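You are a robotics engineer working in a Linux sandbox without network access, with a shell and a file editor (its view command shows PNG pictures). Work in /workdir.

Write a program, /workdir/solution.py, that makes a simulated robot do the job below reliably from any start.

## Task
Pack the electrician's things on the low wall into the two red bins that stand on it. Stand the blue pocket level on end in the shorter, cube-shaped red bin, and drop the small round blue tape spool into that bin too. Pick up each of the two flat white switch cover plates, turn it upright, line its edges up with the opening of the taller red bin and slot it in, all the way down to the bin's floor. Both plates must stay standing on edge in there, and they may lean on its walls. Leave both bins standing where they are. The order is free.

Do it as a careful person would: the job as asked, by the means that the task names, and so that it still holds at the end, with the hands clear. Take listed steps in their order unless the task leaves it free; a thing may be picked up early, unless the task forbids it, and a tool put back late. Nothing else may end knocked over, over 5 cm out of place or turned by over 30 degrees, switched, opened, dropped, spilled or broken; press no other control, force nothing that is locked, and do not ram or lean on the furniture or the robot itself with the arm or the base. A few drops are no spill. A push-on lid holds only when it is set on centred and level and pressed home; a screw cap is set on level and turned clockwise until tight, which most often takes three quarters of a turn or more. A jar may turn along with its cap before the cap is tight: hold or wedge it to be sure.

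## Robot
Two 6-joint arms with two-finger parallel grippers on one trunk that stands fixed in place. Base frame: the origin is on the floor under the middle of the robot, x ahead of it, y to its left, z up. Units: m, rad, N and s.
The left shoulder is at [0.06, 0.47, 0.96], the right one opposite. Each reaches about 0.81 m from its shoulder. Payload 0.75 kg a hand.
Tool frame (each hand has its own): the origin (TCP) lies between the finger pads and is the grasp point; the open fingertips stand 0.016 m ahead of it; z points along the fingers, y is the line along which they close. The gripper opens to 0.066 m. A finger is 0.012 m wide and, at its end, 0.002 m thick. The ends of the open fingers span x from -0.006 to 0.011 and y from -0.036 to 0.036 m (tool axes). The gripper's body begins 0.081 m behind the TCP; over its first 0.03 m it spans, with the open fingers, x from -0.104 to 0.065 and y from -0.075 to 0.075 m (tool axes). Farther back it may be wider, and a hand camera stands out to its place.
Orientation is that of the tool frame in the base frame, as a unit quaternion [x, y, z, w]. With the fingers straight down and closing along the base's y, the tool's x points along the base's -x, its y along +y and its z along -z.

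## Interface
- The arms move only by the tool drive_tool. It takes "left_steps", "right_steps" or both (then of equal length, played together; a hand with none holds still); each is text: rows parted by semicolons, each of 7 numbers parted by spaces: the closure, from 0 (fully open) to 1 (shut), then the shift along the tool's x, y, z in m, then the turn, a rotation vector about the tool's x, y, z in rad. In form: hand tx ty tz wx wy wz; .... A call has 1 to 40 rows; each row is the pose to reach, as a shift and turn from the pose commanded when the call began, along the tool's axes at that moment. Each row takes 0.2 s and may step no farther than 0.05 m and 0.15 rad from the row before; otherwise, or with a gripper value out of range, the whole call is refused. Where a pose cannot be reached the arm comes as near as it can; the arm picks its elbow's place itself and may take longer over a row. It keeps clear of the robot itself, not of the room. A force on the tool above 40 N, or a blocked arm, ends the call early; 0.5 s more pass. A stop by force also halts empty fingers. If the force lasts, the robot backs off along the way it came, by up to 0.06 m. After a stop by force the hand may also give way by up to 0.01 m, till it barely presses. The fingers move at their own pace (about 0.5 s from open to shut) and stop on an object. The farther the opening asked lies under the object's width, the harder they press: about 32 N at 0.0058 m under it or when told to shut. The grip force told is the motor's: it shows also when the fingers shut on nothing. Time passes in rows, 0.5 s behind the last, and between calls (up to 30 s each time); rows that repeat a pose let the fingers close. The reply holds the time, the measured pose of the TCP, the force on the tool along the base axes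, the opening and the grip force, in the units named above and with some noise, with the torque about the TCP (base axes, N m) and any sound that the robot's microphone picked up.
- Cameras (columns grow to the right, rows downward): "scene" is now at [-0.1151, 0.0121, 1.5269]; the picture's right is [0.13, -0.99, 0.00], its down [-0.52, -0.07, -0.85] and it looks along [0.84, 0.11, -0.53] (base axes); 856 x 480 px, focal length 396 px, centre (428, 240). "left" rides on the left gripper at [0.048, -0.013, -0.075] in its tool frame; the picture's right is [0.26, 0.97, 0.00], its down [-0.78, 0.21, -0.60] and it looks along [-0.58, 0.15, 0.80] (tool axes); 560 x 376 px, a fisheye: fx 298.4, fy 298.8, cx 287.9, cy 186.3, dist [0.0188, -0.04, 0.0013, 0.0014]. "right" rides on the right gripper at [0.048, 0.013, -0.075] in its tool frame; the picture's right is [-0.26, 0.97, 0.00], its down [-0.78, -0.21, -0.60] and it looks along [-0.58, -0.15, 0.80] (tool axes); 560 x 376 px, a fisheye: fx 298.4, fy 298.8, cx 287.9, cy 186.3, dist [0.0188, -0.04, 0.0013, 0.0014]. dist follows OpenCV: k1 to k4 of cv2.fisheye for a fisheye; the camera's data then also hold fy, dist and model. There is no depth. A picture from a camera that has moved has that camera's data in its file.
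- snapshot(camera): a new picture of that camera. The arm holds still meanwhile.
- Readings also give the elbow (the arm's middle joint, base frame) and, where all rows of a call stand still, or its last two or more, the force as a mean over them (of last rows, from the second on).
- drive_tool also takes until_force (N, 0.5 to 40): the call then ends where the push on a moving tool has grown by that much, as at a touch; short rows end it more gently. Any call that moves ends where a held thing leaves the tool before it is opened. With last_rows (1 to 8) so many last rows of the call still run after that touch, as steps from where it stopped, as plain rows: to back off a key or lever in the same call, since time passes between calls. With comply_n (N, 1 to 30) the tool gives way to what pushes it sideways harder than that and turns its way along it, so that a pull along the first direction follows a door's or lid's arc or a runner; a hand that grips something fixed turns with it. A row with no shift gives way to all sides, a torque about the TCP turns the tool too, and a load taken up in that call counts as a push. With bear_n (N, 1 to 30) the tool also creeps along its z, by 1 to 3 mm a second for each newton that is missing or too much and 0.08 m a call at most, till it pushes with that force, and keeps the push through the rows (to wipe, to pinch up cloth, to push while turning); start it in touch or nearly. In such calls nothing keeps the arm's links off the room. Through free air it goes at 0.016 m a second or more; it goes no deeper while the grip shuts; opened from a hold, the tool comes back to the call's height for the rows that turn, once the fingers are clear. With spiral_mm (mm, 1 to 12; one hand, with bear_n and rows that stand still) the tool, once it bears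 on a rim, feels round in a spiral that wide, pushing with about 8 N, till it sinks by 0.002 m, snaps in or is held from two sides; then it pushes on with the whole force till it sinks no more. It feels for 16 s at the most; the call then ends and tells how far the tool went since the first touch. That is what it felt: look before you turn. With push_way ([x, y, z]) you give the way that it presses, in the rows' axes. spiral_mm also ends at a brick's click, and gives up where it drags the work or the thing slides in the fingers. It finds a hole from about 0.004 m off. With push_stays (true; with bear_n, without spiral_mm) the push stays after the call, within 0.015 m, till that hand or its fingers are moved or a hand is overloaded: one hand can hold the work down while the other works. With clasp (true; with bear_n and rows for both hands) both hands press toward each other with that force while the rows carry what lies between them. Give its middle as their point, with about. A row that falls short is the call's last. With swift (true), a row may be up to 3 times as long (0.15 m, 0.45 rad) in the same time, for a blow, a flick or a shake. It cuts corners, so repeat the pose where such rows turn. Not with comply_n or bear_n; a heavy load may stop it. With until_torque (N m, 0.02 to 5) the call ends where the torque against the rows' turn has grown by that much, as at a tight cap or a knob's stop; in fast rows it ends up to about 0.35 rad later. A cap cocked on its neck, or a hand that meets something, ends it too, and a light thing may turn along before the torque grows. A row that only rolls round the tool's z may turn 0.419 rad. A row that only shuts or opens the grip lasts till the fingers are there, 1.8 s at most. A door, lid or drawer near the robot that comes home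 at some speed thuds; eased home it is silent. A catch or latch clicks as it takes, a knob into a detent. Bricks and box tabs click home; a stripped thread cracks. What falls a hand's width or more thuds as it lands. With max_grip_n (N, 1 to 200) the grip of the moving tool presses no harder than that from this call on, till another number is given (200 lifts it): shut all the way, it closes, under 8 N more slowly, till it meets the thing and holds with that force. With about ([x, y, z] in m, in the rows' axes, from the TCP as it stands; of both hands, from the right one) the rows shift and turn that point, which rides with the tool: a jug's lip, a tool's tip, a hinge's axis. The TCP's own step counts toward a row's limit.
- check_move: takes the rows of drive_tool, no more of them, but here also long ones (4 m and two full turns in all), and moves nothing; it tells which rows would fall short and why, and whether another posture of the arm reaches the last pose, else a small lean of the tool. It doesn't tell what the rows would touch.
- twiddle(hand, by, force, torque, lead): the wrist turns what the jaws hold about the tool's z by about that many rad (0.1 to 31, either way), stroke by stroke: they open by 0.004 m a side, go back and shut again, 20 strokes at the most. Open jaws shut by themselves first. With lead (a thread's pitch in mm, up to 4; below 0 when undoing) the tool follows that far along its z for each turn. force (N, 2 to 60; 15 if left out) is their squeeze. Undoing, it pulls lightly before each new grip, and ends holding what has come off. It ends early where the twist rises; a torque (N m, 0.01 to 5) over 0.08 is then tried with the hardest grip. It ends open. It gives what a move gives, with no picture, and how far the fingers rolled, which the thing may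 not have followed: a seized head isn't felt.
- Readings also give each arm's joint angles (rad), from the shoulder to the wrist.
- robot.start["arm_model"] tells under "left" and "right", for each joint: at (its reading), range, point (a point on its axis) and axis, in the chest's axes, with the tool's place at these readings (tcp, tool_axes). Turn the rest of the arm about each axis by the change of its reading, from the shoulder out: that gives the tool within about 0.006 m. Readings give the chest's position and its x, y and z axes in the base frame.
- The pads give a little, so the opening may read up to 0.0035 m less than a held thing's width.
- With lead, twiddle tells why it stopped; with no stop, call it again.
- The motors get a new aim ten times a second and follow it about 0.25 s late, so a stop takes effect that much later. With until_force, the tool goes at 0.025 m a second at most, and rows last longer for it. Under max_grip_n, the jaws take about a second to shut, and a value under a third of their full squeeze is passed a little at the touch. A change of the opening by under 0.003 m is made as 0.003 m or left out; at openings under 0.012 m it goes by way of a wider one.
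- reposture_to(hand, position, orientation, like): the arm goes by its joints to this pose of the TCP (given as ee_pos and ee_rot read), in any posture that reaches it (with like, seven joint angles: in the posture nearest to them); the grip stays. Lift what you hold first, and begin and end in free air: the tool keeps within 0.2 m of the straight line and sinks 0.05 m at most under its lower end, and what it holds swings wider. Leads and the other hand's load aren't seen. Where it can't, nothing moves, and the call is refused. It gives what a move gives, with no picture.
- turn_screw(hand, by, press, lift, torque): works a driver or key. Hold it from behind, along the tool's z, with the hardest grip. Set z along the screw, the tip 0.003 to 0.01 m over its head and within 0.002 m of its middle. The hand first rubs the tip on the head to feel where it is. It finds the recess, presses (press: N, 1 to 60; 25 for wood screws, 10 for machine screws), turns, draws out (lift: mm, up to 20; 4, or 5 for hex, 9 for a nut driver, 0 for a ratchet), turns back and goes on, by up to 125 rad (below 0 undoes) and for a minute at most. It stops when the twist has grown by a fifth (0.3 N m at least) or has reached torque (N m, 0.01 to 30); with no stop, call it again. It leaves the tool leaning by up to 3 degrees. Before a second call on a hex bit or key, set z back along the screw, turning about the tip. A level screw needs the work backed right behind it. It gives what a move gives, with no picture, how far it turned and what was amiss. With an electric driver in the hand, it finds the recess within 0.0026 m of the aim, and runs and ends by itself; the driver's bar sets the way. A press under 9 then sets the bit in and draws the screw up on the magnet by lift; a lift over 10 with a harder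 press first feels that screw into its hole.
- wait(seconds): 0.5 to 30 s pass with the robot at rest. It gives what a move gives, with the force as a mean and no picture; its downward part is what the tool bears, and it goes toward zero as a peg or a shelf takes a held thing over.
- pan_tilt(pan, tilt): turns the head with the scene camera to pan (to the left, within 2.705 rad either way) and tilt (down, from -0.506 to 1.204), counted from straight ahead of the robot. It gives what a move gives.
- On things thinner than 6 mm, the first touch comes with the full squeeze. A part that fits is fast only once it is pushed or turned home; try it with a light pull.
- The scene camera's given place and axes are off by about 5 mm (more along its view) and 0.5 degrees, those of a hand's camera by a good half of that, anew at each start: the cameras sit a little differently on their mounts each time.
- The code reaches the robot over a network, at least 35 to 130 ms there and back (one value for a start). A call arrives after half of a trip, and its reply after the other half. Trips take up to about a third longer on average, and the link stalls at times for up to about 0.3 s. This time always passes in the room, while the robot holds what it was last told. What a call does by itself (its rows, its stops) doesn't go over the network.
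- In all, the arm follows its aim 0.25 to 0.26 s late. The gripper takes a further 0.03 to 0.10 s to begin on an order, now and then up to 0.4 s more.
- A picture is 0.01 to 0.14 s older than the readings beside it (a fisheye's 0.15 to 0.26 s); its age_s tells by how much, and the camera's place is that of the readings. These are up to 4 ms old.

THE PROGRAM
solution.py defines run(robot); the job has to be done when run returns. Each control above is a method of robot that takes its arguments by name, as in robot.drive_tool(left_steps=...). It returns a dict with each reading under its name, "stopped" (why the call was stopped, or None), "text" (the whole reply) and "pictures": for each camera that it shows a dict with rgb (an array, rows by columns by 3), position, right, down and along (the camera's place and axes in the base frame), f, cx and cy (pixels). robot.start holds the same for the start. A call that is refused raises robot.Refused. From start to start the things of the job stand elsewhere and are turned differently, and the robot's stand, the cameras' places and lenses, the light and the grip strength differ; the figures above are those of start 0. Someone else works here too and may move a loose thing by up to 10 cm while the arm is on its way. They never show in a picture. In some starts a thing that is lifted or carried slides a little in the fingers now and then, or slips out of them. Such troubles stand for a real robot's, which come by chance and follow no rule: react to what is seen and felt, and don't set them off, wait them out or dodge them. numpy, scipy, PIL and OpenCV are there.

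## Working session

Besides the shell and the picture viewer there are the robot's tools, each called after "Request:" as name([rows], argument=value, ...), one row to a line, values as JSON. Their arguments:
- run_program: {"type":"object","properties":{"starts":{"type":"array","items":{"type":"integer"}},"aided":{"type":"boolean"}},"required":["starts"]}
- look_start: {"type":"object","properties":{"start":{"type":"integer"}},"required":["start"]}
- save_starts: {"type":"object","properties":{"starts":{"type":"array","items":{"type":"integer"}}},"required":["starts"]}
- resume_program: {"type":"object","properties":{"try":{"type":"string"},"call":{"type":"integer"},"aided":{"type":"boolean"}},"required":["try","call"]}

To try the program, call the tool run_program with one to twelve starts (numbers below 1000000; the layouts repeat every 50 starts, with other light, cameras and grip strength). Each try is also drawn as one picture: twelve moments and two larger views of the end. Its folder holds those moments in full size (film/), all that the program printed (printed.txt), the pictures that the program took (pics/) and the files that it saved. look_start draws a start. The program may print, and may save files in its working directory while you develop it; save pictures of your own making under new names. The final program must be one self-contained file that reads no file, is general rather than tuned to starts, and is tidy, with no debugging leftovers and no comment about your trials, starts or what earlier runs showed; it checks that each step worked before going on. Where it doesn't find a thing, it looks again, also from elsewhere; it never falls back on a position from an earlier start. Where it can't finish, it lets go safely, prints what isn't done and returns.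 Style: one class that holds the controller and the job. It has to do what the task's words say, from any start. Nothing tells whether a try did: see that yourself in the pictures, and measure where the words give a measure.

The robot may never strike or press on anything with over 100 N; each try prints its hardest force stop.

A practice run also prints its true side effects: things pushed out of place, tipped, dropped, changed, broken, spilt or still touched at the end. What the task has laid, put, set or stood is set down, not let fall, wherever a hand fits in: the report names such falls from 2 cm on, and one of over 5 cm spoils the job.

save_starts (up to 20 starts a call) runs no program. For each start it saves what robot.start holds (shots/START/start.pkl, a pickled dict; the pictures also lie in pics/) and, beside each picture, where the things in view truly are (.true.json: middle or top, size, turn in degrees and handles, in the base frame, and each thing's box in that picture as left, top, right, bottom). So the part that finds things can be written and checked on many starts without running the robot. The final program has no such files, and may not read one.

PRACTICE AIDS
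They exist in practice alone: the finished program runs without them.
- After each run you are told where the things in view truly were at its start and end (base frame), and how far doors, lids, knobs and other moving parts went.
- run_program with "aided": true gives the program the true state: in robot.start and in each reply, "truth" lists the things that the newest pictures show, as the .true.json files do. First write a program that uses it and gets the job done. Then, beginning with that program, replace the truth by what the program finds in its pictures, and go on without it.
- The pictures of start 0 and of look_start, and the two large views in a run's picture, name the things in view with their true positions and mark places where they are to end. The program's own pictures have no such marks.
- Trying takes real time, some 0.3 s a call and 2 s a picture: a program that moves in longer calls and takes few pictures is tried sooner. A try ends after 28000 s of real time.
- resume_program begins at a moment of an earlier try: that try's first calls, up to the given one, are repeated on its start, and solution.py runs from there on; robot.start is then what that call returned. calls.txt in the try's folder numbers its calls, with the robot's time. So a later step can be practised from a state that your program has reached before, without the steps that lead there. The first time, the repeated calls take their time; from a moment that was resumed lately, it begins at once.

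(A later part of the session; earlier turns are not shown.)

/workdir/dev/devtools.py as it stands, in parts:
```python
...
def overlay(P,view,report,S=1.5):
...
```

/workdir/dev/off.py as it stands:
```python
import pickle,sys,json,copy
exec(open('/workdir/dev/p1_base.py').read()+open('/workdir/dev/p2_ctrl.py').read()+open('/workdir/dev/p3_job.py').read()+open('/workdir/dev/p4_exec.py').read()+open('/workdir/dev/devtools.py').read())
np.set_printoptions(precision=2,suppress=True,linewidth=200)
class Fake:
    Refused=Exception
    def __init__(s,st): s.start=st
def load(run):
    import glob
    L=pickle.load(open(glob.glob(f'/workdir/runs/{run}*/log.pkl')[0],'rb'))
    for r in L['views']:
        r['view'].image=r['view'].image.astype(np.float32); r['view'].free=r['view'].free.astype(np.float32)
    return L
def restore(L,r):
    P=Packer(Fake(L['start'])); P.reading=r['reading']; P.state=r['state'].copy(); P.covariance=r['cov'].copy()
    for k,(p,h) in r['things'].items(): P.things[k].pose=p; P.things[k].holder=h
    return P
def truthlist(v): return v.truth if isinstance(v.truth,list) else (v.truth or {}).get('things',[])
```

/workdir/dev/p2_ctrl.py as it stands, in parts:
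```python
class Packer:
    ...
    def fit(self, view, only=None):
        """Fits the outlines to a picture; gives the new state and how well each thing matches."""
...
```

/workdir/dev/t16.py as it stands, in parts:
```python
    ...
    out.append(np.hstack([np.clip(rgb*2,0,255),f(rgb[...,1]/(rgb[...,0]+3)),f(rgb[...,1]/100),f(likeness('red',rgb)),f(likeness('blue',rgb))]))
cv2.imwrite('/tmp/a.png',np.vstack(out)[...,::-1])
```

Request:
run_program(starts=[0,1,3,14], aided=true)

```text
start 0: the program ran to its end; ended at 328 s after 277 calls; force stops 0; side effects: none; picture: runs/014_start0/film.png
truly, at the start (base frame, m): pocket level middle [0.59, 0.247, 0.883], turned 66.0 degrees; thread tape spool middle [0.554, -0.022, 0.878], turned -22.0 degrees; switch cover plate middle [0.565, -0.328, 0.875], turned 14.0 degrees; switch cover plate middle [0.56, -0.447, 0.875], turned -90.0 degrees; tall parts bin middle [0.572, -0.14, 0.939], turned 105.0 degrees; shed door key middle [0.531, 0.619, 0.873], turned to -0.0 degrees (shut -22.0, open 22.0); side door key middle [0.57, 0.639, 0.873], turned to 0.0 degrees (shut -22.0, open 22.0); key bunch middle [0.57, 0.557, 0.879], turned -90.0 degrees
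truly, at the end (base frame, m): pocket level middle [0.567, 0.45, 0.955], turned -100.0 degrees; parts bin top [0.539, 0.43, 0.876], turned -89.0 degrees; thread tape spool middle [0.527, 0.446, 0.882], turned 49.0 degrees; tall parts bin top [0.572, -0.14, 0.876], turned 105.0 degrees; bottle cap middle [0.575, -0.69, 1.162], turned -90.0 degrees; steel water bottle middle [0.575, -0.69, 0.997], turned -90.0 degrees; parts bin middle [0.539, 0.43, 0.919], turned -89.0 degrees; sealed wire nut pack middle [0.566, -0.576, 0.906], turned -102.0 degrees; shed door key middle [0.531, 0.619, 0.873], turned to -0.0 degrees (shut -22.0, open 22.0); key bunch middle [0.57, 0.557, 0.879], turned -90.0 degrees; side door key middle [0.57, 0.639, 0.873], turned to 0.0 degrees (shut -22.0, open 22.0)
truly, parts that move: shed door key turns from -22 (shut) to 22 (open) degrees: -0 at the start, -0 to -0 on the way, -0 at the end; side door key turns from -22 (shut) to 22 (open) degrees: 0 at the start, 0 to 0 on the way, 0 at the end; front door key turns from -22 (shut) to 22 (open) degrees: 0 at the start, 0 to 0 on the way, 0 at the end
firs 0.98/127 (0,-4,-0,-0°);
 v54 c217 right sur 1 tall 0.96/21 (3,-3,1,-0°); firs 0.98/119 (-0,-4,-0,-0°);
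 v55 c220 right sur 1 tall 0.98/17 (3,-3,1,-0°); firs 0.97/117 (0,-4,-0,-0°);
 v56 c224 right sur 0 tall 0.95/43 (3,-3,1,-0°); firs 0.99/127 (1,-3,-0,-0°);
  PLAN first plate 0.0s ('cl 0.0136', array([ 0.65,  0.49,  2.3 ,  1.36, -1.5 , -1.91]), '')
   c225 gap 0.036 -> 0.0360
 v57 c232 right sur 2 firs 0.97/52 (0,-3,-0,-0°);
 v58 c235 right sur 0 firs 0.67/84 (0,-3,-0,-0°);
 v59 c238 right sur 0 firs 0.78/99 (0,-3,-0,-0°);
   c239 gap 0.000 -> 0.0044
   RECONSIDER first plate 0.61 -> 0.76 moved 18 mm 1°
 v60 c242 right sur 0 wall 0.99/12; firs 0.76/25 (-16,3,-0,-2°);
  PLAN tall bin 0.6s ('cl 0.0023', array([0.45, 0.4 , 1.  , 0.48, 1.16, 1.83]), (array([-0.209, -0.021,  0.14 ]), 0.006, 16))
   ROUTE [(522, -447, 911), (526, -445, 985), (530, -438, 1009), (534, -421, 1026), (538, -394, 1040), (542, -355, 1052), (546, -303, 1063), (550, -235, 1072), (555, -151, 1081)]
   RECONSIDER first plate 0.17 -> 0.99 moved 20 mm 2°
 v61 c252 right sur 1 tall 0.94/36 (3,-3,1,0°); firs 0.98/34 (3,-3,0,-0°);
  PLAN tall bin 0.7s ('cl 0.0045', array([0.46, 0.34, 1.02, 0.44, 1.2 , 1.86]), (array([-0.209, -0.012,  0.14 ]), 0.016, 16))
   ROUTE [(561, -141, 1066), (553, -146, 1073), (546, -152, 1081)]
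 v62 c256 right sur 0 tall 0.97/40 (3,-3,1,0°); firs 0.99/34 (3,-3,0,-0°);
 v63 c258 scene sur 2 wall 0.98/40; tall 0.80/59 (2,-3,1,0°); cube 0.85/56 (2,-0,0,0°); leve 0.00/40 (31,-48,53,-72°); firs 0.92/30 (2,-3,-0,-1°);
 v64 c262 right sur 1 tall 0.96/51 (2,-3,1,0°); firs 0.99/34 (2,-2,-0,-0°);
 v65 c266 right sur 1 tall 0.97/70 (2,-3,1,0°); firs 0.87/35 (2,-3,1,-1°);
   release right at [ 0.5682 -0.1396  1.0051] err [-0.2  0.1  1.5] 0.6° F [5.1, 2.2, 7.0] gap 0.0043
   c269 gap 0.013 -> 0.0133
   c271 gap 0.066 -> 0.0658
   TRUTH [('pocket level', [0.567, 0.45, 0.955], -100.0), ('thread tape ', [0.527, 0.446, 0.882], 49.0), ('switch cover', [0.559, -0.137, 0.931], -3.0), ('switch cover', [0.564, -0.14, 0.931], -3.0), ('tall parts b', [0.572, -0.14, 0.939], 105.0), ('parts bin', [0.539, 0.43, 0.919], -89.0)]
 v66 c275 right sur 1 tall 0.94/137 (2,-3,1,-0°); cube 0.90/18 (2,-1,0,0°); leve 0.00/12 (31,-48,52,-72°);
   SLOTTED [-0.14 -0.14  0.29 -0.16 -0.16  0.25 -0.16 -0.16  0.27 -0.19 -0.19  0.22
 -0.19 -0.19  0.23] [-0.012  0.384]
calls 277 pictures 66 real 323 s sim 327.8 offsets [-1.  -0.3  0.3  2.5 -0.9  4.3 -0.5  0.1 -0.5  0.1  0.8 -0.8]

start 1: the program ran to its end; ended at 434 s after 352 calls; force stops 0; side effects: thread tape is still touched; picture: runs/014_start1/film.png
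truly, at the start (base frame, m): pocket level middle [0.556, 0.208, 0.883], turned -121.0 degrees; thread tape spool middle [0.59, -0.067, 0.878], turned 108.0 degrees; switch cover plate middle [0.557, -0.317, 0.875], turned -178.0 degrees; switch cover plate middle [0.56, -0.447, 0.875], turned -90.0 degrees; tall parts bin middle [0.573, -0.187, 0.939], turned 114.0 degrees
truly, at the end (base frame, m): pocket level middle [0.577, 0.39, 0.961], turned -41.0 degrees; parts bin top [0.554, 0.406, 0.876], turned 11.0 degrees; thread tape spool middle [0.261, 0.543, 1.147], turned -157.0 degrees; switch cover plate middle [0.568, -0.216, 0.929], turned -160.0 degrees; tall parts bin top [0.58, -0.207, 0.876], turned 110.0 degrees; switch cover plate middle [0.575, -0.206, 0.928], turned 20.0 degrees; bottle cap middle [0.575, -0.691, 1.162], turned -90.0 degrees; steel water bottle middle [0.575, -0.691, 0.997], turned -90.0 degrees; sealed wire nut pack middle [0.565, -0.576, 0.906], turned -102.0 degrees; shed door key middle [0.531, 0.619, 0.873], turned to -0.0 degrees (shut -22.0, open 22.0); parts bin middle [0.554, 0.406, 0.919], turned 11.0 degrees; key bunch middle [0.57, 0.557, 0.879], turned -90.0 degrees; side door key middle [0.57, 0.639, 0.873], turned to 0.0 degrees (shut -22.0, open 22.0)
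truly, parts that move: shed door key turns from -22 (shut) to 22 (open) degrees: -0 at the start, -0 to -0 on the way, -0 at the end; side door key turns from -22 (shut) to 22 (open) degrees: 0 at the start, 0 to 0 on the way, 0 at the end; front door key turns from -22 (shut) to 22 (open) degrees: 0 at the start, 0 to 0 on the way, 0 at the end
RECONSIDER first plate 0.38 -> 0.85 moved 10 mm 0°
 v65 c286 right sur 2 wall 0.35/16; firs 0.85/71 (3,-4,-0,1°);
  PLAN first plate 0.0s ('cl 0.0075', array([ 0.65,  0.47,  2.35,  1.24, -1.43,  1.3 ]), '')
 v66 c289 right sur 3 wall 0.43/13; firs 0.87/81 (3,-2,-0,1°);
 v67 c292 right sur 2 wall 0.00/5; firs 0.79/130 (3,-1,-0,1°);
Setback: the first plate isn't where it was
 v69 c304 scene sur 0 wall 0.94/43; tall 0.82/58; cube 0.69/45 (4,6,0,-1°); leve 0.81/26 (5,6,1,58°);
 v70 c307 scene sur 1 wall 0.99/38; tall 0.85/57; cube 0.65/45 (4,6,1,-1°); leve 0.82/26 (5,5,1,55°); firs 0.75/30 (5,1,-0,1°);
  PLAN first plate 0.0s ('cl 0.0059', array([ 0.67,  0.48,  2.33,  1.26, -1.43,  1.28]), '')
 v71 c314 right sur 1 wall 0.42/14; firs 0.89/79 (4,1,-0,1°);
 v72 c317 right sur 1 wall 0.00/4; firs 0.77/130 (4,1,-0,1°);
 v73 c320 right sur 0 wall 0.00/6; firs 0.59/151 (4,1,-0,1°);
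   c321 gap 0.000 -> 0.0043
 v74 c324 right sur 0 wall 0.61/23; firs 0.53/63 (5,1,-1,1°);
  PLAN tall bin 0.3s ('cl 0.0030', array([ 0.5 ,  0.28,  1.05, -0.02,  1.36, -1.44]), (array([ 3.142,  0.021, -0.209]), 0.001, 16))
   ROUTE [(542, -448, 911), (543, -446, 992), (544, -433, 1018), (544, -406, 1037), (545, -362, 1052), (546, -298, 1066), (547, -211, 1077)]
 v75 c332 right sur 4 wall 1.00/13; tall 0.89/84 (4,2,1,-1°); firs 0.99/64 (4,2,1,-1°);
 v76 c334 scene sur 1 wall 0.99/41; tall 0.86/51 (4,2,1,-1°); cube 0.64/45 (4,6,0,-1°); leve 0.83/26 (5,5,1,54°); firs 0.96/23 (4,2,0,-1°);
 v77 c338 right sur 2 tall 0.97/84 (4,2,1,-0°); firs 0.96/63 (5,2,0,-0°);
   RECONSIDER first plate 0.62 -> 0.92 moved 13 mm 13°
 v78 c342 right sur 2 tall 0.98/46 (4,2,1,-0°); firs 0.93/50 (2,11,2,27°);
   release right at [ 0.5756 -0.1928  0.9938] err [-0.4  1.   3.7] 0.4° F [-25.4, -15.5, -4.5] gap 0.0043
   c345 gap 0.013 -> 0.0133
   c347 gap 0.066 -> 0.0659
   TRUTH [('pocket level', [0.577, 0.39, 0.961], -41.0), ('thread tape ', [0.261, 0.543, 1.147], -157.0), ('switch cover', [0.568, -0.216, 0.929], -160.0), ('switch cover', [0.575, -0.206, 0.928], 20.0), ('tall parts b', [0.58, -0.207, 0.939], 110.0), ('parts bin', [0.554, 0.406, 0.919], 11.0)]
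 v79 c350 right sur 3 tall 0.32/137 (1,11,1,2°); cube 0.93/17 (4,6,0,-1°); leve 1.00/4 (6,5,1,54°);
   SLOTTED [ 0.04 -0.2  -0.2   0.   -0.22 -0.22  0.01 -0.22 -0.22 -0.04 -0.25 -0.25
 -0.   -0.25 -0.25] [ 0.021 -0.541]
calls 352 pictures 79 real 459 s sim 433.6 offsets [ 0.4  0.9 -1.  -2.7  0.5  0.4  0.4 -0.1 -0.1 -0.5 -1.6 -0.9]

start 3: the program ran to its end; ended at 357 s after 286 calls; force stops 6, the hardest at 59 N; side effects: none; picture: runs/014_start3/film.png
truly, at the start (base frame, m): pocket level middle [0.576, 0.231, 0.883], turned 65.0 degrees; thread tape spool middle [0.541, 0.019, 0.878], turned 45.0 degrees; switch cover plate middle [0.591, -0.273, 0.875], turned -80.0 degrees; switch cover plate middle [0.56, -0.416, 0.875], turned -144.0 degrees; tall parts bin middle [0.556, -0.091, 0.939], turned 22.0 degrees; parts bin middle [0.568, 0.413, 0.919], turned 9.0 degrees
truly, at the end (base frame, m): pocket level middle [0.599, 0.393, 0.961], turned 157.0 degrees; parts bin top [0.569, 0.413, 0.876], turned 9.0 degrees; thread tape spool middle [0.56, 0.414, 0.882], turned 51.0 degrees; switch cover plate middle [0.54, -0.288, 0.875], turned -18.0 degrees; switch cover plate middle [0.538, -0.417, 0.875], turned -168.0 degrees; bottle cap middle [0.575, -0.691, 1.162], turned -90.0 degrees; steel water bottle middle [0.575, -0.691, 0.997], turned -90.0 degrees; sealed wire nut pack middle [0.564, -0.576, 0.906], turned -100.0 degrees; shed door key middle [0.531, 0.619, 0.873], turned to -0.0 degrees (shut -22.0, open 22.0); key bunch middle [0.57, 0.557, 0.879], turned -90.0 degrees; parts bin middle [0.569, 0.413, 0.919], turned 9.0 degrees; side door key middle [0.57, 0.639, 0.873], turned to 0.0 degrees (shut -22.0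, open 22.0)
truly, parts that move: shed door key turns from -22 (shut) to 22 (open) degrees: -0 at the start, -0 to -0 on the way, -0 at the end; side door key turns from -22 (shut) to 22 (open) degrees: 0 at the start, 0 to 0 on the way, 0 at the end; front door key turns from -22 (shut) to 22 (open) degrees: 0 at the start, 0 to 0 on the way, 0 at the end
 0.96/55 (9,0,-0,-1°);
   RECONSIDER second plate 0.64 -> 0.76 moved 70 mm 1°
 v57 c236 right sur 2 firs 0.85/46 (10,-0,-0,0°); seco 0.94/41 (86,16,-0,0°);
   STOP 237 stopped in row 7 (right hand): the force on the tool passed its limit at 47 N (the readings are from after the stop); the commanded pose is now the measured one
Setback: the right arm was stopped: stopped in row 7 (right hand): the force on the tool passed its limit at 47 N (the readings are from after the stop); the commanded pose is now the measured one
 v58 c246 scene sur 0 wall 0.98/37; tall 0.87/71; cube 0.76/52 (10,1,0,0°); leve 0.54/43 (10,2,50,35°); firs 0.77/40 (10,-0,-0,0°); seco 0.76/41 (10,-1,-0,-0°);
  PLAN second plate 0.0s ('cl 0.0089', array([ 0.52,  0.41,  2.54,  0.79, -1.4 , -1.72]), '')
 v59 c253 right sur 0 tall 0.96/34 (10,-0,1,-0°); seco 0.99/53 (10,-1,-0,-1°);
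   RECONSIDER second plate 0.59 -> 0.84 moved 56 mm 0°
 v60 c256 right sur 1 firs 0.92/39 (10,-0,-0,0°); seco 0.88/46 (69,11,-0,-2°);
   STOP 257 stopped in row 7 (right hand): the force on the tool passed its limit at 59 N (the readings are from after the stop); the commanded pose is now the measured one
Setback: the right arm was stopped: stopped in row 7 (right hand): the force on the tool passed its limit at 59 N (the readings are from after the stop); the commanded pose is now the measured one
 v61 c266 scene sur 0 wall 0.98/37; tall 0.88/71; cube 0.74/52 (9,1,0,0°); leve 0.54/43 (11,2,50,36°); firs 0.76/40 (10,-0,-0,0°); seco 0.76/41 (10,-1,-0,-0°);
  PLAN second plate 0.0s ('cl 0.0089', array([ 0.52,  0.41,  2.54,  0.79, -1.4 , -1.71]), '')
 v62 c273 right sur 0 tall 0.92/34 (10,-0,1,-1°); seco 0.99/53 (10,-1,-0,-1°);
   RECONSIDER second plate 0.68 -> 0.86 moved 64 mm 1°
 v63 c276 right sur 2 firs 0.81/45 (10,-0,-0,0°); seco 0.92/42 (81,14,-0,-0°);
   STOP 277 stopped in row 7 (right hand): the force on the tool passed its limit at 46 N (the readings are from after the stop); the commanded pose is now the measured one
Setback: the right arm was stopped: stopped in row 7 (right hand): the force on the tool passed its limit at 46 N (the readings are from after the stop); the commanded pose is now the measured one
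 v64 c286 scene sur 0 wall 0.98/37; tall 0.86/71; cube 0.75/52 (9,1,0,0°); leve 0.54/43 (11,2,51,37°); firs 0.74/40 (10,-0,-0,0°); seco 0.76/41 (10,-1,-0,-0°);
calls 286 pictures 64 real 335 s sim 357.1 offsets [-1.5 -0.1  0.   3.2 -2.3 -0.7 -1.1  0.1 -0.2  2.4 -2.3  0. ]

start 14: the program ran to its end; ended at 325 s after 273 calls; force stops 0; side effects: red bin1 tipped; red bin1 was pushed out of place; thread tape is still touched; picture: runs/014_start14/film.png
truly, at the start (base frame, m): pocket level middle [0.59, 0.243, 0.883], turned -108.0 degrees; thread tape spool middle [0.567, 0.096, 0.878], turned 119.0 degrees; switch cover plate middle [0.563, -0.204, 0.875], turned -134.0 degrees; switch cover plate middle [0.56, -0.447, 0.875], turned -90.0 degrees; tall parts bin middle [0.569, -0.055, 0.939], turned 121.0 degrees; parts bin middle [0.574, 0.444, 0.919], turned -93.0 degrees
truly, at the end (base frame, m): pocket level middle [0.605, 0.325, 0.886], turned 114.0 degrees; parts bin top [0.577, 0.411, 0.917], turned -88.0 degrees; thread tape spool middle [0.261, 0.545, 1.146], turned 146.0 degrees; switch cover plate middle [0.564, -0.052, 0.932], turned -175.0 degrees; bottle cap middle [0.575, -0.691, 1.162], turned -90.0 degrees; steel water bottle middle [0.575, -0.691, 0.997], turned -90.0 degrees; sealed wire nut pack middle [0.564, -0.576, 0.906], turned -100.0 degrees; shed door key middle [0.531, 0.619, 0.873], turned to -0.0 degrees (shut -22.0, open 22.0); key bunch middle [0.57, 0.557, 0.879], turned -90.0 degrees; parts bin middle [0.578, 0.368, 0.919], turned -88.0 degrees; side door key middle [0.57, 0.639, 0.873], turned to 0.0 degrees (shut -22.0, open 22.0)
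truly, parts that move: shed door key turns from -22 (shut) to 22 (open) degrees: -0 at the start, -0 to -0 on the way, -0 at the end; side door key turns from -22 (shut) to 22 (open) degrees: 0 at the start, 0 to 0 on the way, 0 at the end; front door key turns from -22 (shut) to 22 (open) degrees: 0 at the start, 0 to 0 on the way, 0 at the end
 c191 right sur 2 firs 0.99/113 (1,1,-0,-0°);
 v49 c194 right sur 1 firs 1.00/107 (1,0,-0,-0°);
 v50 c197 right sur 1 firs 1.00/102 (2,0,-0,-0°);
 v51 c201 right sur 0 firs 0.99/112 (1,1,-0,-0°);
  PLAN first plate 0.4s ('cl 0.0104', array([ 0.09,  0.52,  1.24, -0.04,  1.38,  0.54]), '')
 v52 c204 right sur 0 firs 1.00/109 (1,1,-0,-0°);
 v53 c207 right sur 0 firs 1.00/102 (1,1,-0,-0°);
 v54 c210 right sur 3 firs 0.99/101 (0,1,-0,-0°);
 v55 c214 right sur 0 firs 1.00/98 (0,1,-0,-0°);
  PLAN first plate 0.3s ('cl 0.0104', array([ 0.11,  0.49,  1.29, -0.04,  1.36,  0.94]), '')
 v56 c217 right sur 0 firs 1.00/108 (0,1,-0,-0°);
 v57 c220 right sur 0 firs 1.00/108 (1,1,-0,-0°);
 v58 c223 right sur 1 firs 0.99/105 (1,1,-0,-0°);
 v59 c227 right sur 0 firs 0.99/110 (0,2,-0,-0°);
  PLAN first plate 0.0s ('cl 0.0098', array([-0.42,  0.46,  2.36, -1.28, -1.47,  1.82]), '')
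   c228 gap 0.036 -> 0.0360
 v60 c235 right sur 1 wall 0.99/10; firs 0.96/80 (1,2,-0,-0°);
 v61 c238 right sur 1 wall 0.46/19; firs 0.91/147 (1,1,-0,-0°);
 v62 c241 right sur 0 wall 0.62/14; firs 0.85/160 (1,1,-0,-0°);
   c242 gap 0.000 -> 0.0042
 v63 c245 right sur 1 wall 0.99/16; firs 0.89/16 (1,1,0,1°);
  PLAN tall bin 0.5s ('cl 0.0021', array([0.57, 0.61, 0.68, 0.56, 1.17, 2.03]), (array([-0.628, -0.012,  0.14 ]), 0.025, 8))
   ROUTE [(538, -421, 910), (540, -417, 993), (542, -398, 1019), (543, -357, 1038), (545, -289, 1054), (546, -190, 1067), (548, -57, 1079)]
 v64 c253 right sur 1 firs 0.97/16 (2,3,-1,2°);
 v65 c255 scene sur 1 wall 0.98/37; tall 0.83/51 (2,2,1,0°); leve 0.00/42 (-3,148,122,-59°); firs 0.96/25 (2,2,-0,-1°);
 v66 c259 right sur 0 firs 0.98/17 (2,1,0,-1°);
 v67 c263 right sur 1 tall 0.98/16 (2,1,1,0°); firs 0.98/16 (2,1,1,-3°);
   release right at [ 0.5655 -0.0434  1.009 ] err [-0.4 -0.   1.6] 0.6° F [5.0, 2.8, 7.2] gap 0.0042
   c266 gap 0.013 -> 0.0132
   c268 gap 0.066 -> 0.0656
   TRUTH [('pocket level', [0.605, 0.325, 0.886], 114.0), ('thread tape ', [0.261, 0.545, 1.146], 146.0), ('switch cover', [0.548, -0.069, 0.932], -148.0), ('switch cover', [0.564, -0.052, 0.932], -175.0), ('tall parts b', [0.569, -0.056, 0.939], 122.0), ('parts bin', [0.578, 0.368, 0.919], -88.0)]
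 v68 c271 right sur 4 tall 0.95/135 (2,2,1,-0°);
   SLOTTED [-0.14 -0.14  0.24 -0.16 -0.16  0.21 -0.16 -0.16  0.23 -0.19 -0.19 -0.19
 -0.19 -0.19  0.2 ] [-0.012  0.297]
calls 273 pictures 68 real 377 s sim 324.6 offsets [ 0.9  0.5 -0.2 -3.3 -0.1  2.6 -0.7  0.1 -0.5  1.8  0.3  2.7]
```

```bash
cd /workdir/runs; for s in 0 1 3 14; do echo "=== $s"; awk '/SPOOL/{print; exit} {print}' 014_start$s/printed.txt | tail -n +4 | grep -v "^ v.*right" | sed -E 's/ (wall|tall|firs|seco) [^;]*;//g' | cut -c1-230; done
```

```text
=== 0
  PLAN level 0.9s ('cl 0.0118', array([ 0.61,  0.74,  0.82, -0.34,  1.47,  1.71]), '')
 v06 c19 left sur 4 cube 0.90/103 (-1,-6,0,-0°); leve 0.93/138 (-1,-6,-0,-0°);
 v07 c22 left sur 2 cube 0.86/71 (-1,-6,0,-0°); leve 0.95/134 (-1,-6,-0,-0°);
 v08 c25 left sur 3 cube 0.84/61 (-1,-5,0,0°); leve 0.94/127 (-1,-6,-0,-0°);
   c26 gap 0.000 -> 0.0321
 v09 c29 left sur 1 cube 0.85/58 (-1,-5,0,0°); leve 0.91/86 (-0,-7,-0,0°);
  PLAN cube bin 0.0s ('cl 0.0161', array([ 0.24, -0.01,  1.94,  1.14, -0.24,  1.95]), '')
   ROUTE [(590, 240, 917), (591, 245, 1030), (592, 267, 1063), (594, 314, 1079), (595, 393, 1070)]
   RECONSIDER level 0.66 -> 0.92 moved 1 mm 0°
 v10 c35 left sur 4 cube 0.97/36 (-0,-5,0,-0°); leve 0.92/77 (1,-4,1,-69°);
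 v11 c37 scene sur 1 cube 0.95/38 (-0,-5,0,-0°); leve 0.84/23 (1,-4,0,-36°); spoo 0.57/24 (1,-7,0,0°);
 v12 c41 left sur 0 cube 0.98/35 (-0,-5,0,-0°); leve 0.93/73 (1,-4,1,60°);
   RECONSIDER level 0.58 -> 0.91 moved 47 mm 2°
 v13 c44 left sur 0 cube 0.98/29 (-0,-5,0,-0°); leve 0.91/54 (1,-3,48,33°);
   release left at [0.5862 0.3915 0.996 ] err [ 5.2 -1.4 46.6] 6.4° F [-1.6, 0.8, 29.8] gap 0.0315
   c46 gap 0.052 -> 0.0513
 v14 c49 left sur 4 cube 0.01/88 (43,-6,0,-3°); leve 0.45/91 (47,-0,47,-29°);
  PLAN spool 0.0s ('cl 0.0108', array([ 0.8 ,  0.76,  0.98, -0.05,  0.76, -0.08]), '')
   c50 gap 0.066 -> 0.0660
 v15 c55 left sur 13 spoo 0.82/105 (0,-5,0,0°);
 v16 c58 left sur 1 spoo 0.83/122 (-0,-5,0,0°);
Setback: the spool isn't where it was
 v18 c68 scene sur 0 cube 0.86/61 (-0,-3,0,0°); leve 0.00/38 (47,-43,52,-88°); spoo 0.57/24 (1,-6,0,0°);
  PLAN spool 0.0s ('cl 0.0108', array([ 0.8 ,  0.75,  0.99, -0.05,  0.75, -0.08]), '')
 v19 c73 left sur 2 spoo 0.85/103 (-0,-5,0,0°);
 v20 c76 left sur 0 spoo 0.84/122 (-0,-5,0,0°);
 v21 c79 left sur 1 spoo 0.65/124 (-1,-5,0,0°);
   c80 gap 0.000 -> 0.0405
 v22 c83 left sur 3 spoo 0.75/89 (-1,-6,0,0°);
  PLAN cube bin 0.5s ('cl 0.0063', array([ 0.19,  0.07,  1.72, -0.27,  0.87,  0.35]), '')
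   ROUTE [(554, -27, 913), (545, 121, 971), (537, 271, 1000), (528, 420, 1002)]
Setback: the cube bin isn't where it was
 v24 c91 scene sur 1 cube 0.95/46 (-1,-4,0,0°); leve 0.00/15 (47,-44,52,-87°);
  PLAN cube bin 0.5s ('cl 0.0063', array([ 0.19,  0.07,  1.72, -0.27,  0.87,  0.35]), '')
   ROUTE [(528, 420, 1002), (528, 420, 1002), (528, 420, 1002)]
   RECONSIDER spool 0.25 -> 0.55 moved 8 mm 32°
 v25 c95 left sur 4 cube 0.66/46 (0,-3,0,0°); leve 0.00/49 (47,-43,52,-87°); spoo 0.57/61 (-5,-5,5,0°);
  PLAN cube bin 0.8s ('cl 0.0061', array([ 0.29,  0.04,  1.84, -0.67,  0.8 ,  0.96]), '')
   ROUTE [(521, 420, 1006), (520, 421, 1004), (520, 422, 1003), (519, 423, 1002)]
 v26 c100 left sur 3 cube 0.60/54 (1,-4,1,-0°); spoo 0.61/61 (-5,-6,5,0°);
   RECONSIDER cube bin 0.02 -> 0.58 moved 14 mm 2°
 v27 c104 left sur 0 cube 0.58/60 (4,3,1,0°); spoo 0.73/60 (-4,-6,7,0°);
   release left at [0.5259 0.4354 0.978 ] err [-1.  -1.2  0.9] 0.2° F [-1.6, -1.3, 4.5] gap 0.0405
   c106 gap 0.060 -> 0.0604
   c108 gap 0.066 -> 0.0660
   TRUTH [('pocket level', [0.567, 0.45, 0.955], -100.0), ('thread tape ', [0.527, 0.446, 0.882], 49.0), ('switch cover', [0.565, -0.328, 0.875], 14.0), ('switch cover', [0.56, -0.447, 0.875], -90.0), ('parts bin', [0.539, 0.43, 0
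 v28 c112 left sur 14 cube 0.70/108 (2,2,1,1°); leve 0.00/22 (31,-50,53,-74°);
   SPOOL 0.14744136 0.9676089517078916 3396
=== 1
  PLAN level 0.2s ('cl 0.0115', array([ 0.76,  0.77,  0.85, -0.49,  1.52,  1.86]), '')
 v06 c20 left sur 4 cube 0.79/84 (1,3,0,-0°); leve 0.93/146 (1,2,-0,0°);
 v07 c23 left sur 2 cube 0.64/87 (1,3,0,-0°); leve 0.92/134 (1,3,-0,0°);
 v08 c26 left sur 2 cube 0.66/89 (0,3,0,-0°); leve 0.90/120 (1,3,-0,0°);
   c27 gap 0.000 -> 0.0313
 v09 c30 left sur 0 cube 0.62/48 (-0,3,0,-0°); leve 0.95/77 (1,3,0,-1°);
  PLAN cube bin 0.0s ('cl 0.0134', array([ 0.3 ,  0.01,  1.76, -0.84,  0.56, -2.08]), '')
   ROUTE [(558, 210, 917), (561, 211, 1002), (564, 216, 1030), (567, 226, 1049), (571, 242, 1063), (574, 266, 1073), (577, 299, 1079), (580, 341, 1081), (583, 393, 1070)]
   RECONSIDER level 0.69 -> 0.87 moved 17 mm 2°
 v10 c40 left sur 2 cube 0.99/54 (0,4,0,-0°); leve 0.86/58 (-1,4,17,85°);
  PLAN cube bin 0.0s None
Setback: the left hand finds no way to reach the cube bin
 v11 c43 scene sur 2 cube 0.76/35 (0,4,0,-0°); leve 0.28/8 (-1,4,13,88°); spoo 0.56/24 (4,1,0,0°);
  PLAN cube bin 0.0s ('cl 0.0043', array([ 0.02, -0.03,  1.87, -2.24, -0.37, -0.96]), '')
   ROUTE [(582, 394, 1082), (581, 395, 1079), (579, 395, 1076), (578, 395, 1073), (577, 395, 1070)]
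   RECONSIDER level 0.80 -> 0.94 moved 13 mm 1°
 v12 c49 left sur 4 cube 0.99/46 (1,5,0,-0°); leve 0.95/76 (1,5,-0,20°); spoo 0.49/25 (3,2,0,0°);
  PLAN cube bin 0.0s ('cl 0.0134', array([ 0.3 ,  0.01,  1.76, -0.86,  0.56, -2.06]), '')
   ROUTE [(580, 394, 1059), (581, 394, 1061), (582, 395, 1064), (583, 395, 1067), (584, 395, 1070)]
   RECONSIDER level 0.76 -> 0.86 moved 16 mm 2°
 v13 c55 left sur 0 cube 0.97/55 (1,5,0,-0°); leve 0.87/58 (-1,6,16,51°);
  PLAN cube bin 0.0s ('cl 0.0039', array([ 0.02, -0.03,  1.88, -2.21, -0.37, -0.99]), '')
   ROUTE [(583, 395, 1086), (581, 396, 1082), (580, 396, 1078), (579, 396, 1074), (577, 397, 1070)]
 v14 c61 left sur 1 cube 0.99/46 (1,5,0,-0°); leve 0.85/58 (-0,7,16,54°); spoo 0.53/25 (3,1,0,0°);
 v15 c63 scene sur 9 cube 0.67/45 (1,5,0,-0°); leve 0.82/28 (0,6,3,-2°); spoo 0.54/24 (2,1,0,0°);
 v16 c67 left sur 2 cube 1.00/30 (1,5,1,-0°); leve 0.97/74 (1,5,1,63°); spoo 0.54/25 (3,1,0,0°);
 v17 c70 left sur 1 cube 1.00/17 (1,5,1,-0°); leve 0.73/74 (1,6,1,49°); spoo 0.48/26 (3,1,0,0°);
   release left at [0.5663 0.4005 0.9924] err [ 0.7 -1.7  1.2] 0.3° F [2.0, -1.0, 4.6] gap 0.0313
   c72 gap 0.052 -> 0.0511
 v18 c75 left sur 3 cube 0.84/49 (1,5,0,-0°); leve 0.56/131 (2,5,2,87°); spoo 0.44/25 (2,1,0,0°);
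  PLAN spool 0.0s ('cl 0.0103', array([ 0.88,  0.83,  0.93, -0.76,  1.08,  1.32]), '')
Setback: the spool isn't where it was
 v23 c103 scene sur 1 cube 0.68/45 (2,5,0,-0°); leve 0.78/26 (2,5,1,66°); spoo 0.60/24 (5,2,0,0°);
  PLAN spool 0.0s ('cl 0.0103', array([ 0.88,  0.83,  0.91, -0.75,  1.09,  1.31]), '')
Setback: the spool isn't where it was
 v27 c123 scene sur 1 cube 0.68/45 (2,5,0,-0°); leve 0.78/26 (3,5,1,58°); spoo 0.58/24 (5,2,0,0°);
  PLAN spool 0.0s ('cl 0.0103', array([ 0.88,  0.83,  0.91, -0.75,  1.09,  1.31]), '')
   c136 gap 0.000 -> 0.0400
   RECONSIDER spool 0.68 -> 0.81 moved 10 mm 1°
  PLAN spool 0.2s ('cl 0.0090', array([ 0.81,  0.85,  0.86, -0.18,  0.68,  0.3 ]), '')
   ROUTE [(605, -61, 912), (593, -27, 914), (581, 6, 916), (569, 40, 918)]
   release right at [0.5563 0.0292 0.8965] err [0.2 0.8 2.5] 0.4° F [4.3, 5.3, 6.0] gap 0.0400
   c147 gap 0.066 -> 0.0659
  PLAN spool 0.0s ('cl 0.0115', array([ 0.7 ,  0.7 ,  1.02,  0.05,  0.89, -0.  ]), '')
   c154 gap 0.066 -> 0.0659
 v34 c158 left sur 5 spoo 0.88/103 (4,5,0,0°);
 v35 c161 left sur 1 spoo 0.89/119 (4,5,1,0°);
 v36 c164 left sur 1 spoo 0.90/122 (3,6,1,0°);
   c165 gap 0.000 -> 0.0403
 v37 c168 left sur 1 spoo 0.98/88 (3,5,-1,0°);
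  PLAN cube bin 0.8s ('cl 0.0063', array([-0.04,  0.15,  1.61,  0.43,  0.98, -0.83]), '')
   ROUTE [(569, 42, 913), (485, 420, 1031), (545, 420, 1001)]
Setback: the cube bin isn't where it was
 v39 c176 scene sur 1 cube 0.67/38 (3,7,1,-0°); leve 0.90/16 (3,6,1,55°);
   ROUTE [(545, 420, 1002), (452, 463, 1049), (359, 506, 1096), (266, 549, 1144)]
  PLAN second plate 0.3s ('cl 0.0119', array([0.28, 0.64, 1.04, 0.01, 1.49, 1.14]), '')
  PLAN second plate 0.0s ('cl 0.0153', array([ 0.72,  0.43,  2.51,  0.77, -1.39,  1.44]), '')
   c194 gap 0.036 -> 0.0360
   c208 gap 0.000 -> 0.0043
  PLAN tall bin 0.9s ('cl 0.0048', array([ 0.51,  0.48,  0.67,  0.  ,  1.68, -1.49]), (array([ 3.142,  0.012, -0.209]), 0.016, 8))
   ROUTE [(543, -316, 912), (543, -314, 1034), (543, -308, 1073), (543, -295, 1096), (543, -274, 1107), (543, -243, 1107), (542, -201, 1076)]
 v49 c221 scene sur 1 cube 0.67/45 (4,6,0,-1°); leve 0.80/25 (4,5,1,55°);
   RECONSIDER second plate 0.34 -> 0.90 moved 12 mm 12°
   release right at [ 0.5616 -0.1892  1.0016] err [-1.7  1.2 -0.3] 0.3° F [-3.2, -0.7, 4.4] gap 0.0043
   c232 gap 0.013 -> 0.0133
   c234 gap 0.066 -> 0.0659
   TRUTH [('pocket level', [0.577, 0.39, 0.961], -41.0), ('thread tape ', [0.261, 0.543, 1.147], -157.0), ('switch cover', [0.564, -0.208, 0.929], -157.0), ('switch cover', [0.56, -0.447, 0.875], -90.0), ('tall parts b', [0.576, -
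   SLOTTED [ 0.38 -0.47 -0.47  0.35 -0.49 -0.49  0.41 -0.49 -0.49  0.31 -0.52 -0.52
  0.34 -0.52 -0.52] [ 0.016 -0.489]
  PLAN first plate 2.4s ('cl 0.0098', array([0.06, 0.57, 1.15, 0.01, 1.45, 0.09]), '')
  PLAN first plate 1.4s ('cl 0.0096', array([ 0.06,  0.52,  1.25,  0.01,  1.41, -0.56]), '')
  PLAN first plate 0.5s ('cl 0.0107', array([ 0.06,  0.49,  1.3 , -0.  ,  1.38, -0.9 ]), '')
  PLAN first plate 0.0s ('cl 0.0074', array([ 0.68,  0.48,  2.32,  1.27, -1.44,  1.28]), '')
   c278 gap 0.036 -> 0.0360
   RECONSIDER first plate 0.38 -> 0.85 moved 10 mm 0°
  PLAN first plate 0.0s ('cl 0.0075', array([ 0.65,  0.47,  2.35,  1.24, -1.43,  1.3 ]), '')
Setback: the first plate isn't where it was
 v69 c304 scene sur 0 cube 0.69/45 (4,6,0,-1°); leve 0.81/26 (5,6,1,58°);
 v70 c307 scene sur 1 cube 0.65/45 (4,6,1,-1°); leve 0.82/26 (5,5,1,55°);
  PLAN first plate 0.0s ('cl 0.0059', array([ 0.67,  0.48,  2.33,  1.26, -1.43,  1.28]), '')
   c321 gap 0.000 -> 0.0043
  PLAN tall bin 0.3s ('cl 0.0030', array([ 0.5 ,  0.28,  1.05, -0.02,  1.36, -1.44]), (array([ 3.142,  0.021, -0.209]), 0.001, 16))
   ROUTE [(542, -448, 911), (543, -446, 992), (544, -433, 1018), (544, -406, 1037), (545, -362, 1052), (546, -298, 1066), (547, -211, 1077)]
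 v76 c334 scene sur 1 cube 0.64/45 (4,6,0,-1°); leve 0.83/26 (5,5,1,54°);
   RECONSIDER first plate 0.62 -> 0.92 moved 13 mm 13°
   release right at [ 0.5756 -0.1928  0.9938] err [-0.4  1.   3.7] 0.4° F [-25.4, -15.5, -4.5] gap 0.0043
   c345 gap 0.013 -> 0.0133
   c347 gap 0.066 -> 0.0659
   TRUTH [('pocket level', [0.577, 0.39, 0.961], -41.0), ('thread tape ', [0.261, 0.543, 1.147], -157.0), ('switch cover', [0.568, -0.216, 0.929], -160.0), ('switch cover', [0.575, -0.206, 0.928], 20.0), ('tall parts b', [0.58, -0
   SLOTTED [ 0.04 -0.2  -0.2   0.   -0.22 -0.22  0.01 -0.22 -0.22 -0.04 -0.25 -0.25
 -0.   -0.25 -0.25] [ 0.021 -0.541]
calls 352 pictures 79 real 459 s sim 433.6 offsets [ 0.4  0.9 -1.  -2.7  0.5  0.4  0.4 -0.1 -0.1 -0.5 -1.6 -0.9]
=== 3
  PLAN level 0.4s ('cl 0.0128', array([ 0.73,  0.81,  0.8 , -0.59,  1.53,  1.93]), '')
Setback: the level isn't where it was
 v07 c26 scene sur 0 cube 0.82/58 (5,6,0,0°); leve 0.71/50 (7,5,-0,-1°); spoo 0.64/24 (7,5,0,0°);
  PLAN level 0.1s ('cl 0.0126', array([ 0.7 ,  0.83,  0.74, -0.55,  1.71,  1.77]), '')
 v08 c30 left sur 11 cube 0.76/136 (8,5,0,0°); leve 0.93/127 (10,4,-0,-0°);
 v09 c33 left sur 1 cube 0.47/141 (8,5,0,0°); leve 0.94/123 (10,3,-0,-0°);
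 v10 c36 left sur 1 cube 0.40/141 (8,5,0,0°); leve 0.81/114 (10,3,-0,-0°);
   c37 gap 0.000 -> 0.0314
 v11 c40 left sur 2 cube 0.74/53 (8,5,0,0°); leve 0.82/71 (10,3,-1,-0°);
  PLAN cube bin 0.0s ('cl 0.0160', array([ 0.3 ,  0.07,  1.68, -0.88,  0.55, -2.17]), '')
   ROUTE [(571, 261, 917), (575, 262, 1002), (579, 265, 1030), (583, 273, 1049), (588, 286, 1063), (592, 304, 1073), (596, 329, 1079), (600, 361, 1081), (605, 401, 1070)]
   RECONSIDER level 0.65 -> 0.87 moved 2 mm 0°
 v12 c50 left sur 2 cube 0.98/53 (8,5,0,1°); leve 0.87/73 (9,4,-1,-2°);
 v13 c52 scene sur 1 cube 0.87/40 (9,5,0,1°); leve 0.84/12 (9,5,0,-52°); spoo 0.64/24 (11,4,0,0°);
 v14 c56 left sur 1 cube 0.99/52 (9,5,1,1°); leve 0.87/73 (9,5,0,-14°);
   RECONSIDER level 0.60 -> 0.83 moved 47 mm 1°
 v15 c59 left sur 1 cube 0.99/27 (9,5,1,1°); leve 0.83/51 (10,6,47,21°);
   release left at [0.5983 0.398  0.9929] err [ 5.8 -1.8 45.9] 4.9° F [-1.4, 1.5, 27.2] gap 0.0314
   c61 gap 0.052 -> 0.0515
 v16 c64 left sur 5 cube 0.78/102 (8,5,1,1°); leve 0.75/93 (11,5,46,45°);
  PLAN spool 0.0s ('cl 0.0108', array([ 0.77,  0.71,  1.01, -0.06,  0.95,  0.02]), '')
   c65 gap 0.066 -> 0.0661
 v17 c70 left sur 12 spoo 0.86/106 (10,1,1,0°);
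 v18 c73 left sur 3 spoo 0.85/128 (10,1,0,0°);
 v19 c76 left sur 1 spoo 0.87/139 (10,1,0,0°);
   c77 gap 0.000 -> 0.0406
 v20 c80 left sur 2 spoo 0.87/100 (10,1,0,0°);
  PLAN cube bin 0.7s ('cl 0.0063', array([-0.  ,  0.23,  1.5 ,  0.3 ,  1.04, -0.78]), '')
   ROUTE [(551, 19, 914), (551, 19, 964), (505, 422, 1031), (565, 422, 1001)]
Setback: the cube bin isn't where it was
 v22 c89 scene sur 1 cube 0.75/44 (9,2,0,1°); leve 0.41/32 (10,3,47,37°);
  PLAN cube bin 0.8s ('cl 0.0063', array([-0.  ,  0.23,  1.5 ,  0.3 ,  1.04, -0.78]), '')
   ROUTE [(564, 423, 1001), (565, 422, 1001), (565, 422, 1001)]
 v23 c93 left sur 12 cube 0.74/63 (9,1,0,2°); leve 0.14/69 (10,2,47,36°); spoo 0.60/103 (9,0,2,0°);
   RECONSIDER cube bin 0.64 -> 0.84 moved 6 mm 1°
 v24 c97 left sur 5 cube 0.84/50 (12,-5,1,0°); leve 0.44/68 (10,1,47,40°); spoo 0.58/103 (9,2,2,0°);
   release left at [0.5676 0.4164 0.9854] err [ 0.1 -0.1  1.4] 0.2° F [1.6, 0.9, 6.1] gap 0.0406
   c99 gap 0.060 -> 0.0596
   c101 gap 0.066 -> 0.0655
   TRUTH [('pocket level', [0.599, 0.393, 0.961], 157.0), ('thread tape ', [0.56, 0.414, 0.882], 51.0), ('switch cover', [0.591, -0.273, 0.875], -80.0), ('switch cover', [0.56, -0.416, 0.875], -144.0), ('parts bin', [0.569, 0.413,
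 v25 c104 left sur 4 cube 0.49/130 (11,-5,1,1°); leve 0.50/160 (10,1,48,27°);
   SPOOL 0.04886954 0.6943578111709668 3527
=== 14
  PLAN level 0.8s ('cl 0.0138', array([ 0.2 ,  0.77,  0.76,  0.33,  1.51, -1.72]), '')
 v06 c22 left sur 3 leve 0.93/132 (5,8,-0,0°); spoo 0.78/45 (6,7,0,0°);
 v07 c25 left sur 1 leve 0.88/131 (5,9,-0,0°); spoo 0.39/41 (6,6,0,0°);
 v08 c28 left sur 0 leve 0.85/128 (4,8,-0,0°); spoo 0.23/39 (5,6,0,0°);
   c29 gap 0.000 -> 0.0312
 v09 c32 left sur 1 leve 0.84/90 (5,9,-1,-0°); spoo 0.63/8 (6,6,0,0°);
  PLAN cube bin 0.0s ('cl 0.0171', array([ 0.35,  0.88,  0.52, -1.31,  1.91, -1.72]), '')
   ROUTE [(595, 250, 917), (596, 257, 1056), (597, 290, 1093), (599, 361, 1104), (600, 478, 1070)]
 v10 c38 left sur 4 cube 0.98/32 (3,8,0,-1°); leve 0.90/91 (3,8,0,-32°);
 v11 c40 scene sur 1 cube 0.94/11 (3,8,0,-1°); leve 0.88/10 (4,6,1,-48°); spoo 0.57/24 (5,5,0,0°);
 v12 c44 left sur 1 cube 0.98/34 (3,8,0,-1°); leve 0.93/90 (4,7,1,-28°);
   RECONSIDER level 0.51 -> 0.94 moved 52 mm 0°
 v13 c47 left sur 0 leve 0.94/57 (4,8,54,-49°);
   release left at [0.6007 0.4652 0.9941] err [ 1.6  1.8 50.3] 4.0° F [-21.7, 5.7, 32.0] gap 0.0316
   c49 gap 0.052 -> 0.0512
 v14 c52 left sur 5 cube 0.01/89 (11,55,0,-7°); leve 0.50/87 (19,54,48,12°);
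  PLAN spool 0.0s ('cl 0.0124', array([ 0.61,  0.72,  0.9 ,  0.06,  1.17, -0.04]), '')
   c53 gap 0.066 -> 0.0656
Setback: the spool isn't where it was
 v16 c63 scene sur 1 cube 0.52/53 (-9,-1,0,1°); leve 0.00/42 (-2,149,123,-46°); spoo 0.66/24 (6,7,0,0°);
  PLAN spool 0.0s ('cl 0.0135', array([ 0.51,  0.67,  0.96,  0.06,  1.34, -0.04]), '')
 v17 c68 left sur 5 cube 0.42/38 (-9,-1,0,1°); spoo 0.97/113 (4,7,0,0°);
 v18 c71 left sur 1 cube 0.38/21 (-10,-1,0,0°); spoo 0.97/134 (3,7,0,0°);
 v19 c74 left sur 1 spoo 0.96/143 (3,7,0,0°);
   c75 gap 0.000 -> 0.0400
 v20 c78 left sur 0 cube 0.39/28 (-10,-1,0,0°); spoo 0.86/99 (3,7,0,0°);
  PLAN cube bin 0.4s ('cl 0.0061', array([ 0.16,  0.46,  1.06,  0.15,  1.47, -0.59]), '')
   ROUTE [(557, 183, 913), (562, 215, 980), (567, 363, 1002)]
   RECONSIDER cube bin 0.41 -> 0.53 moved 10 mm 0°
Setback: the cube bin isn't where it was
 v22 c85 scene sur 0 leve 0.00/18 (-2,149,123,-40°);
 v23 c88 scene sur 5 cube 0.47/44 (-2,2,0,1°); leve 0.00/21 (-3,148,123,-42°);
  PLAN cube bin 0.4s ('cl 0.0062', array([ 0.15,  0.5 ,  1.  ,  0.15,  1.5 , -0.59]), '')
   ROUTE [(566, 361, 1001), (570, 362, 1001), (575, 365, 1001)]
 v24 c92 left sur 4 cube 0.58/56 (0,2,1,1°); leve 0.00/66 (-3,148,123,-42°); spoo 0.88/99 (1,7,-0,0°);
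   RECONSIDER cube bin 0.03 -> 0.48 moved 3 mm 1°
Setback: the cube bin isn't where it was
 v26 c100 scene sur 0 leve 0.00/18 (-3,149,123,-42°);
 v27 c103 scene sur 1 leve 0.00/20 (-3,149,122,-43°); spoo 0.05/5 (1,6,-1,0°);
 v28 c106 scene sur 5 leve 0.00/20 (-3,148,122,-57°);
   ROUTE [(574, 364, 1001), (472, 376, 1093), (369, 431, 1123), (267, 549, 1144)]
  PLAN second plate 0.2s ('cl 0.0118', array([ 0.51,  0.8 ,  0.75, -0.05,  1.52,  1.22]), '')
  PLAN second plate 0.1s ('cl 0.0107', array([ 0.51,  0.74,  0.86, -0.04,  1.47,  1.53]), '')
  PLAN second plate 0.0s ('cl 0.0120', array([ 0.41,  0.46,  2.38, -0.45, -1.29,  1.65]), '')
   c145 gap 0.036 -> 0.0360
   c158 gap 0.000 -> 0.0042
  PLAN tall bin 0.5s ('cl 0.0025', array([0.55, 0.54, 0.82, 0.68, 1.21, 1.72]), (array([-0.419, -0.006,  0.209]), 0.038, 8))
   ROUTE [(539, -198, 911), (538, -197, 1013), (536, -189, 1045), (534, -174, 1066), (532, -149, 1079), (530, -113, 1086), (528, -63, 1076)]
 v44 c171 scene sur 1 leve 0.00/42 (-3,148,122,-60°);
   release right at [ 0.5453 -0.0455  1.0159] err [-0.1  0.5 -2.8] 0.1° F [-26.3, -14.8, -6.7] gap 0.0042
   c182 gap 0.013 -> 0.0132
   c184 gap 0.066 -> 0.0660
   TRUTH [('pocket level', [0.605, 0.325, 0.886], 114.0), ('thread tape ', [0.261, 0.545, 1.146], 146.0), ('switch cover', [0.548, -0.069, 0.932], -146.0), ('switch cover', [0.56, -0.447, 0.875], -90.0), ('tall parts b', [0.569, -
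   SLOTTED [-0.09 -0.09  0.02 -0.11 -0.11  0.   -0.11 -0.11  0.03 -0.14 -0.14 -0.
 -0.14 -0.14  0.01] [-0.002  0.244]
  PLAN first plate 2.8s ('cl 0.0102', array([ 0.08,  0.56,  1.19, -0.03,  1.4 ,  0.03]), '')
  PLAN first plate 0.4s ('cl 0.0104', array([ 0.09,  0.52,  1.24, -0.04,  1.38,  0.54]), '')
  PLAN first plate 0.3s ('cl 0.0104', array([ 0.11,  0.49,  1.29, -0.04,  1.36,  0.94]), '')
  PLAN first plate 0.0s ('cl 0.0098', array([-0.42,  0.46,  2.36, -1.28, -1.47,  1.82]), '')
   c228 gap 0.036 -> 0.0360
   c242 gap 0.000 -> 0.0042
  PLAN tall bin 0.5s ('cl 0.0021', array([0.57, 0.61, 0.68, 0.56, 1.17, 2.03]), (array([-0.628, -0.012,  0.14 ]), 0.025, 8))
   ROUTE [(538, -421, 910), (540, -417, 993), (542, -398, 1019), (543, -357, 1038), (545, -289, 1054), (546, -190, 1067), (548, -57, 1079)]
 v65 c255 scene sur 1 leve 0.00/42 (-3,148,122,-59°);
   release right at [ 0.5655 -0.0434  1.009 ] err [-0.4 -0.   1.6] 0.6° F [5.0, 2.8, 7.2] gap 0.0042
   c266 gap 0.013 -> 0.0132
   c268 gap 0.066 -> 0.0656
   TRUTH [('pocket level', [0.605, 0.325, 0.886], 114.0), ('thread tape ', [0.261, 0.545, 1.146], 146.0), ('switch cover', [0.548, -0.069, 0.932], -148.0), ('switch cover', [0.564, -0.052, 0.932], -175.0), ('tall parts b', [0.569,
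   SLOTTED [-0.14 -0.14  0.24 -0.16 -0.16  0.21 -0.16 -0.16  0.23 -0.19 -0.19 -0.19
 -0.19 -0.19  0.2 ] [-0.012  0.297]
calls 273 pictures 68 real 377 s sim 324.6 offsets [ 0.9  0.5 -0.2 -3.3 -0.1  2.6 -0.7  0.1 -0.5  1.8  0.3  2.7]
```

```bash
cd /workdir/dev; cat > t17.py <<'E'
# overlays for given views, fitted from the stored prior:  t17.py run:view ...
exec(open('off.py').read())
ims=[]; Ls={}
for a in sys.argv[1:]:
    run,n=a.split(':'); L=Ls[run]=Ls.get(run) or load(run)
    r=[r for r in L['views'] if r['n']==int(n)][0]; P=restore(L,r); v=r['view']; P.angles=v.joints
    rep=P.fit(v).report; im=overlay(P,v,rep,1.0)
    im=cv2.resize(im,(560,376))
    cv2.putText(im,a+' '+' '.join('%s %.2f'%(k[:4],q.match) for k,q in rep.items() if q.shown>8),(4,14),0,.45,(0,255,255),1); ims.append(im)
while len(ims)%3: ims.append(ims[0]*0)
cv2.imwrite('/tmp/a.png',np.vstack([np.hstack(ims[i:i+3]) for i in range(0,len(ims),3)]))
E
python3 t17.py 014_start0:{10,13,17,21,23,27} 014_start1:{7,10,18,21,38,68} 014_start3:{10,15,21}
```

```text
(no output)
```

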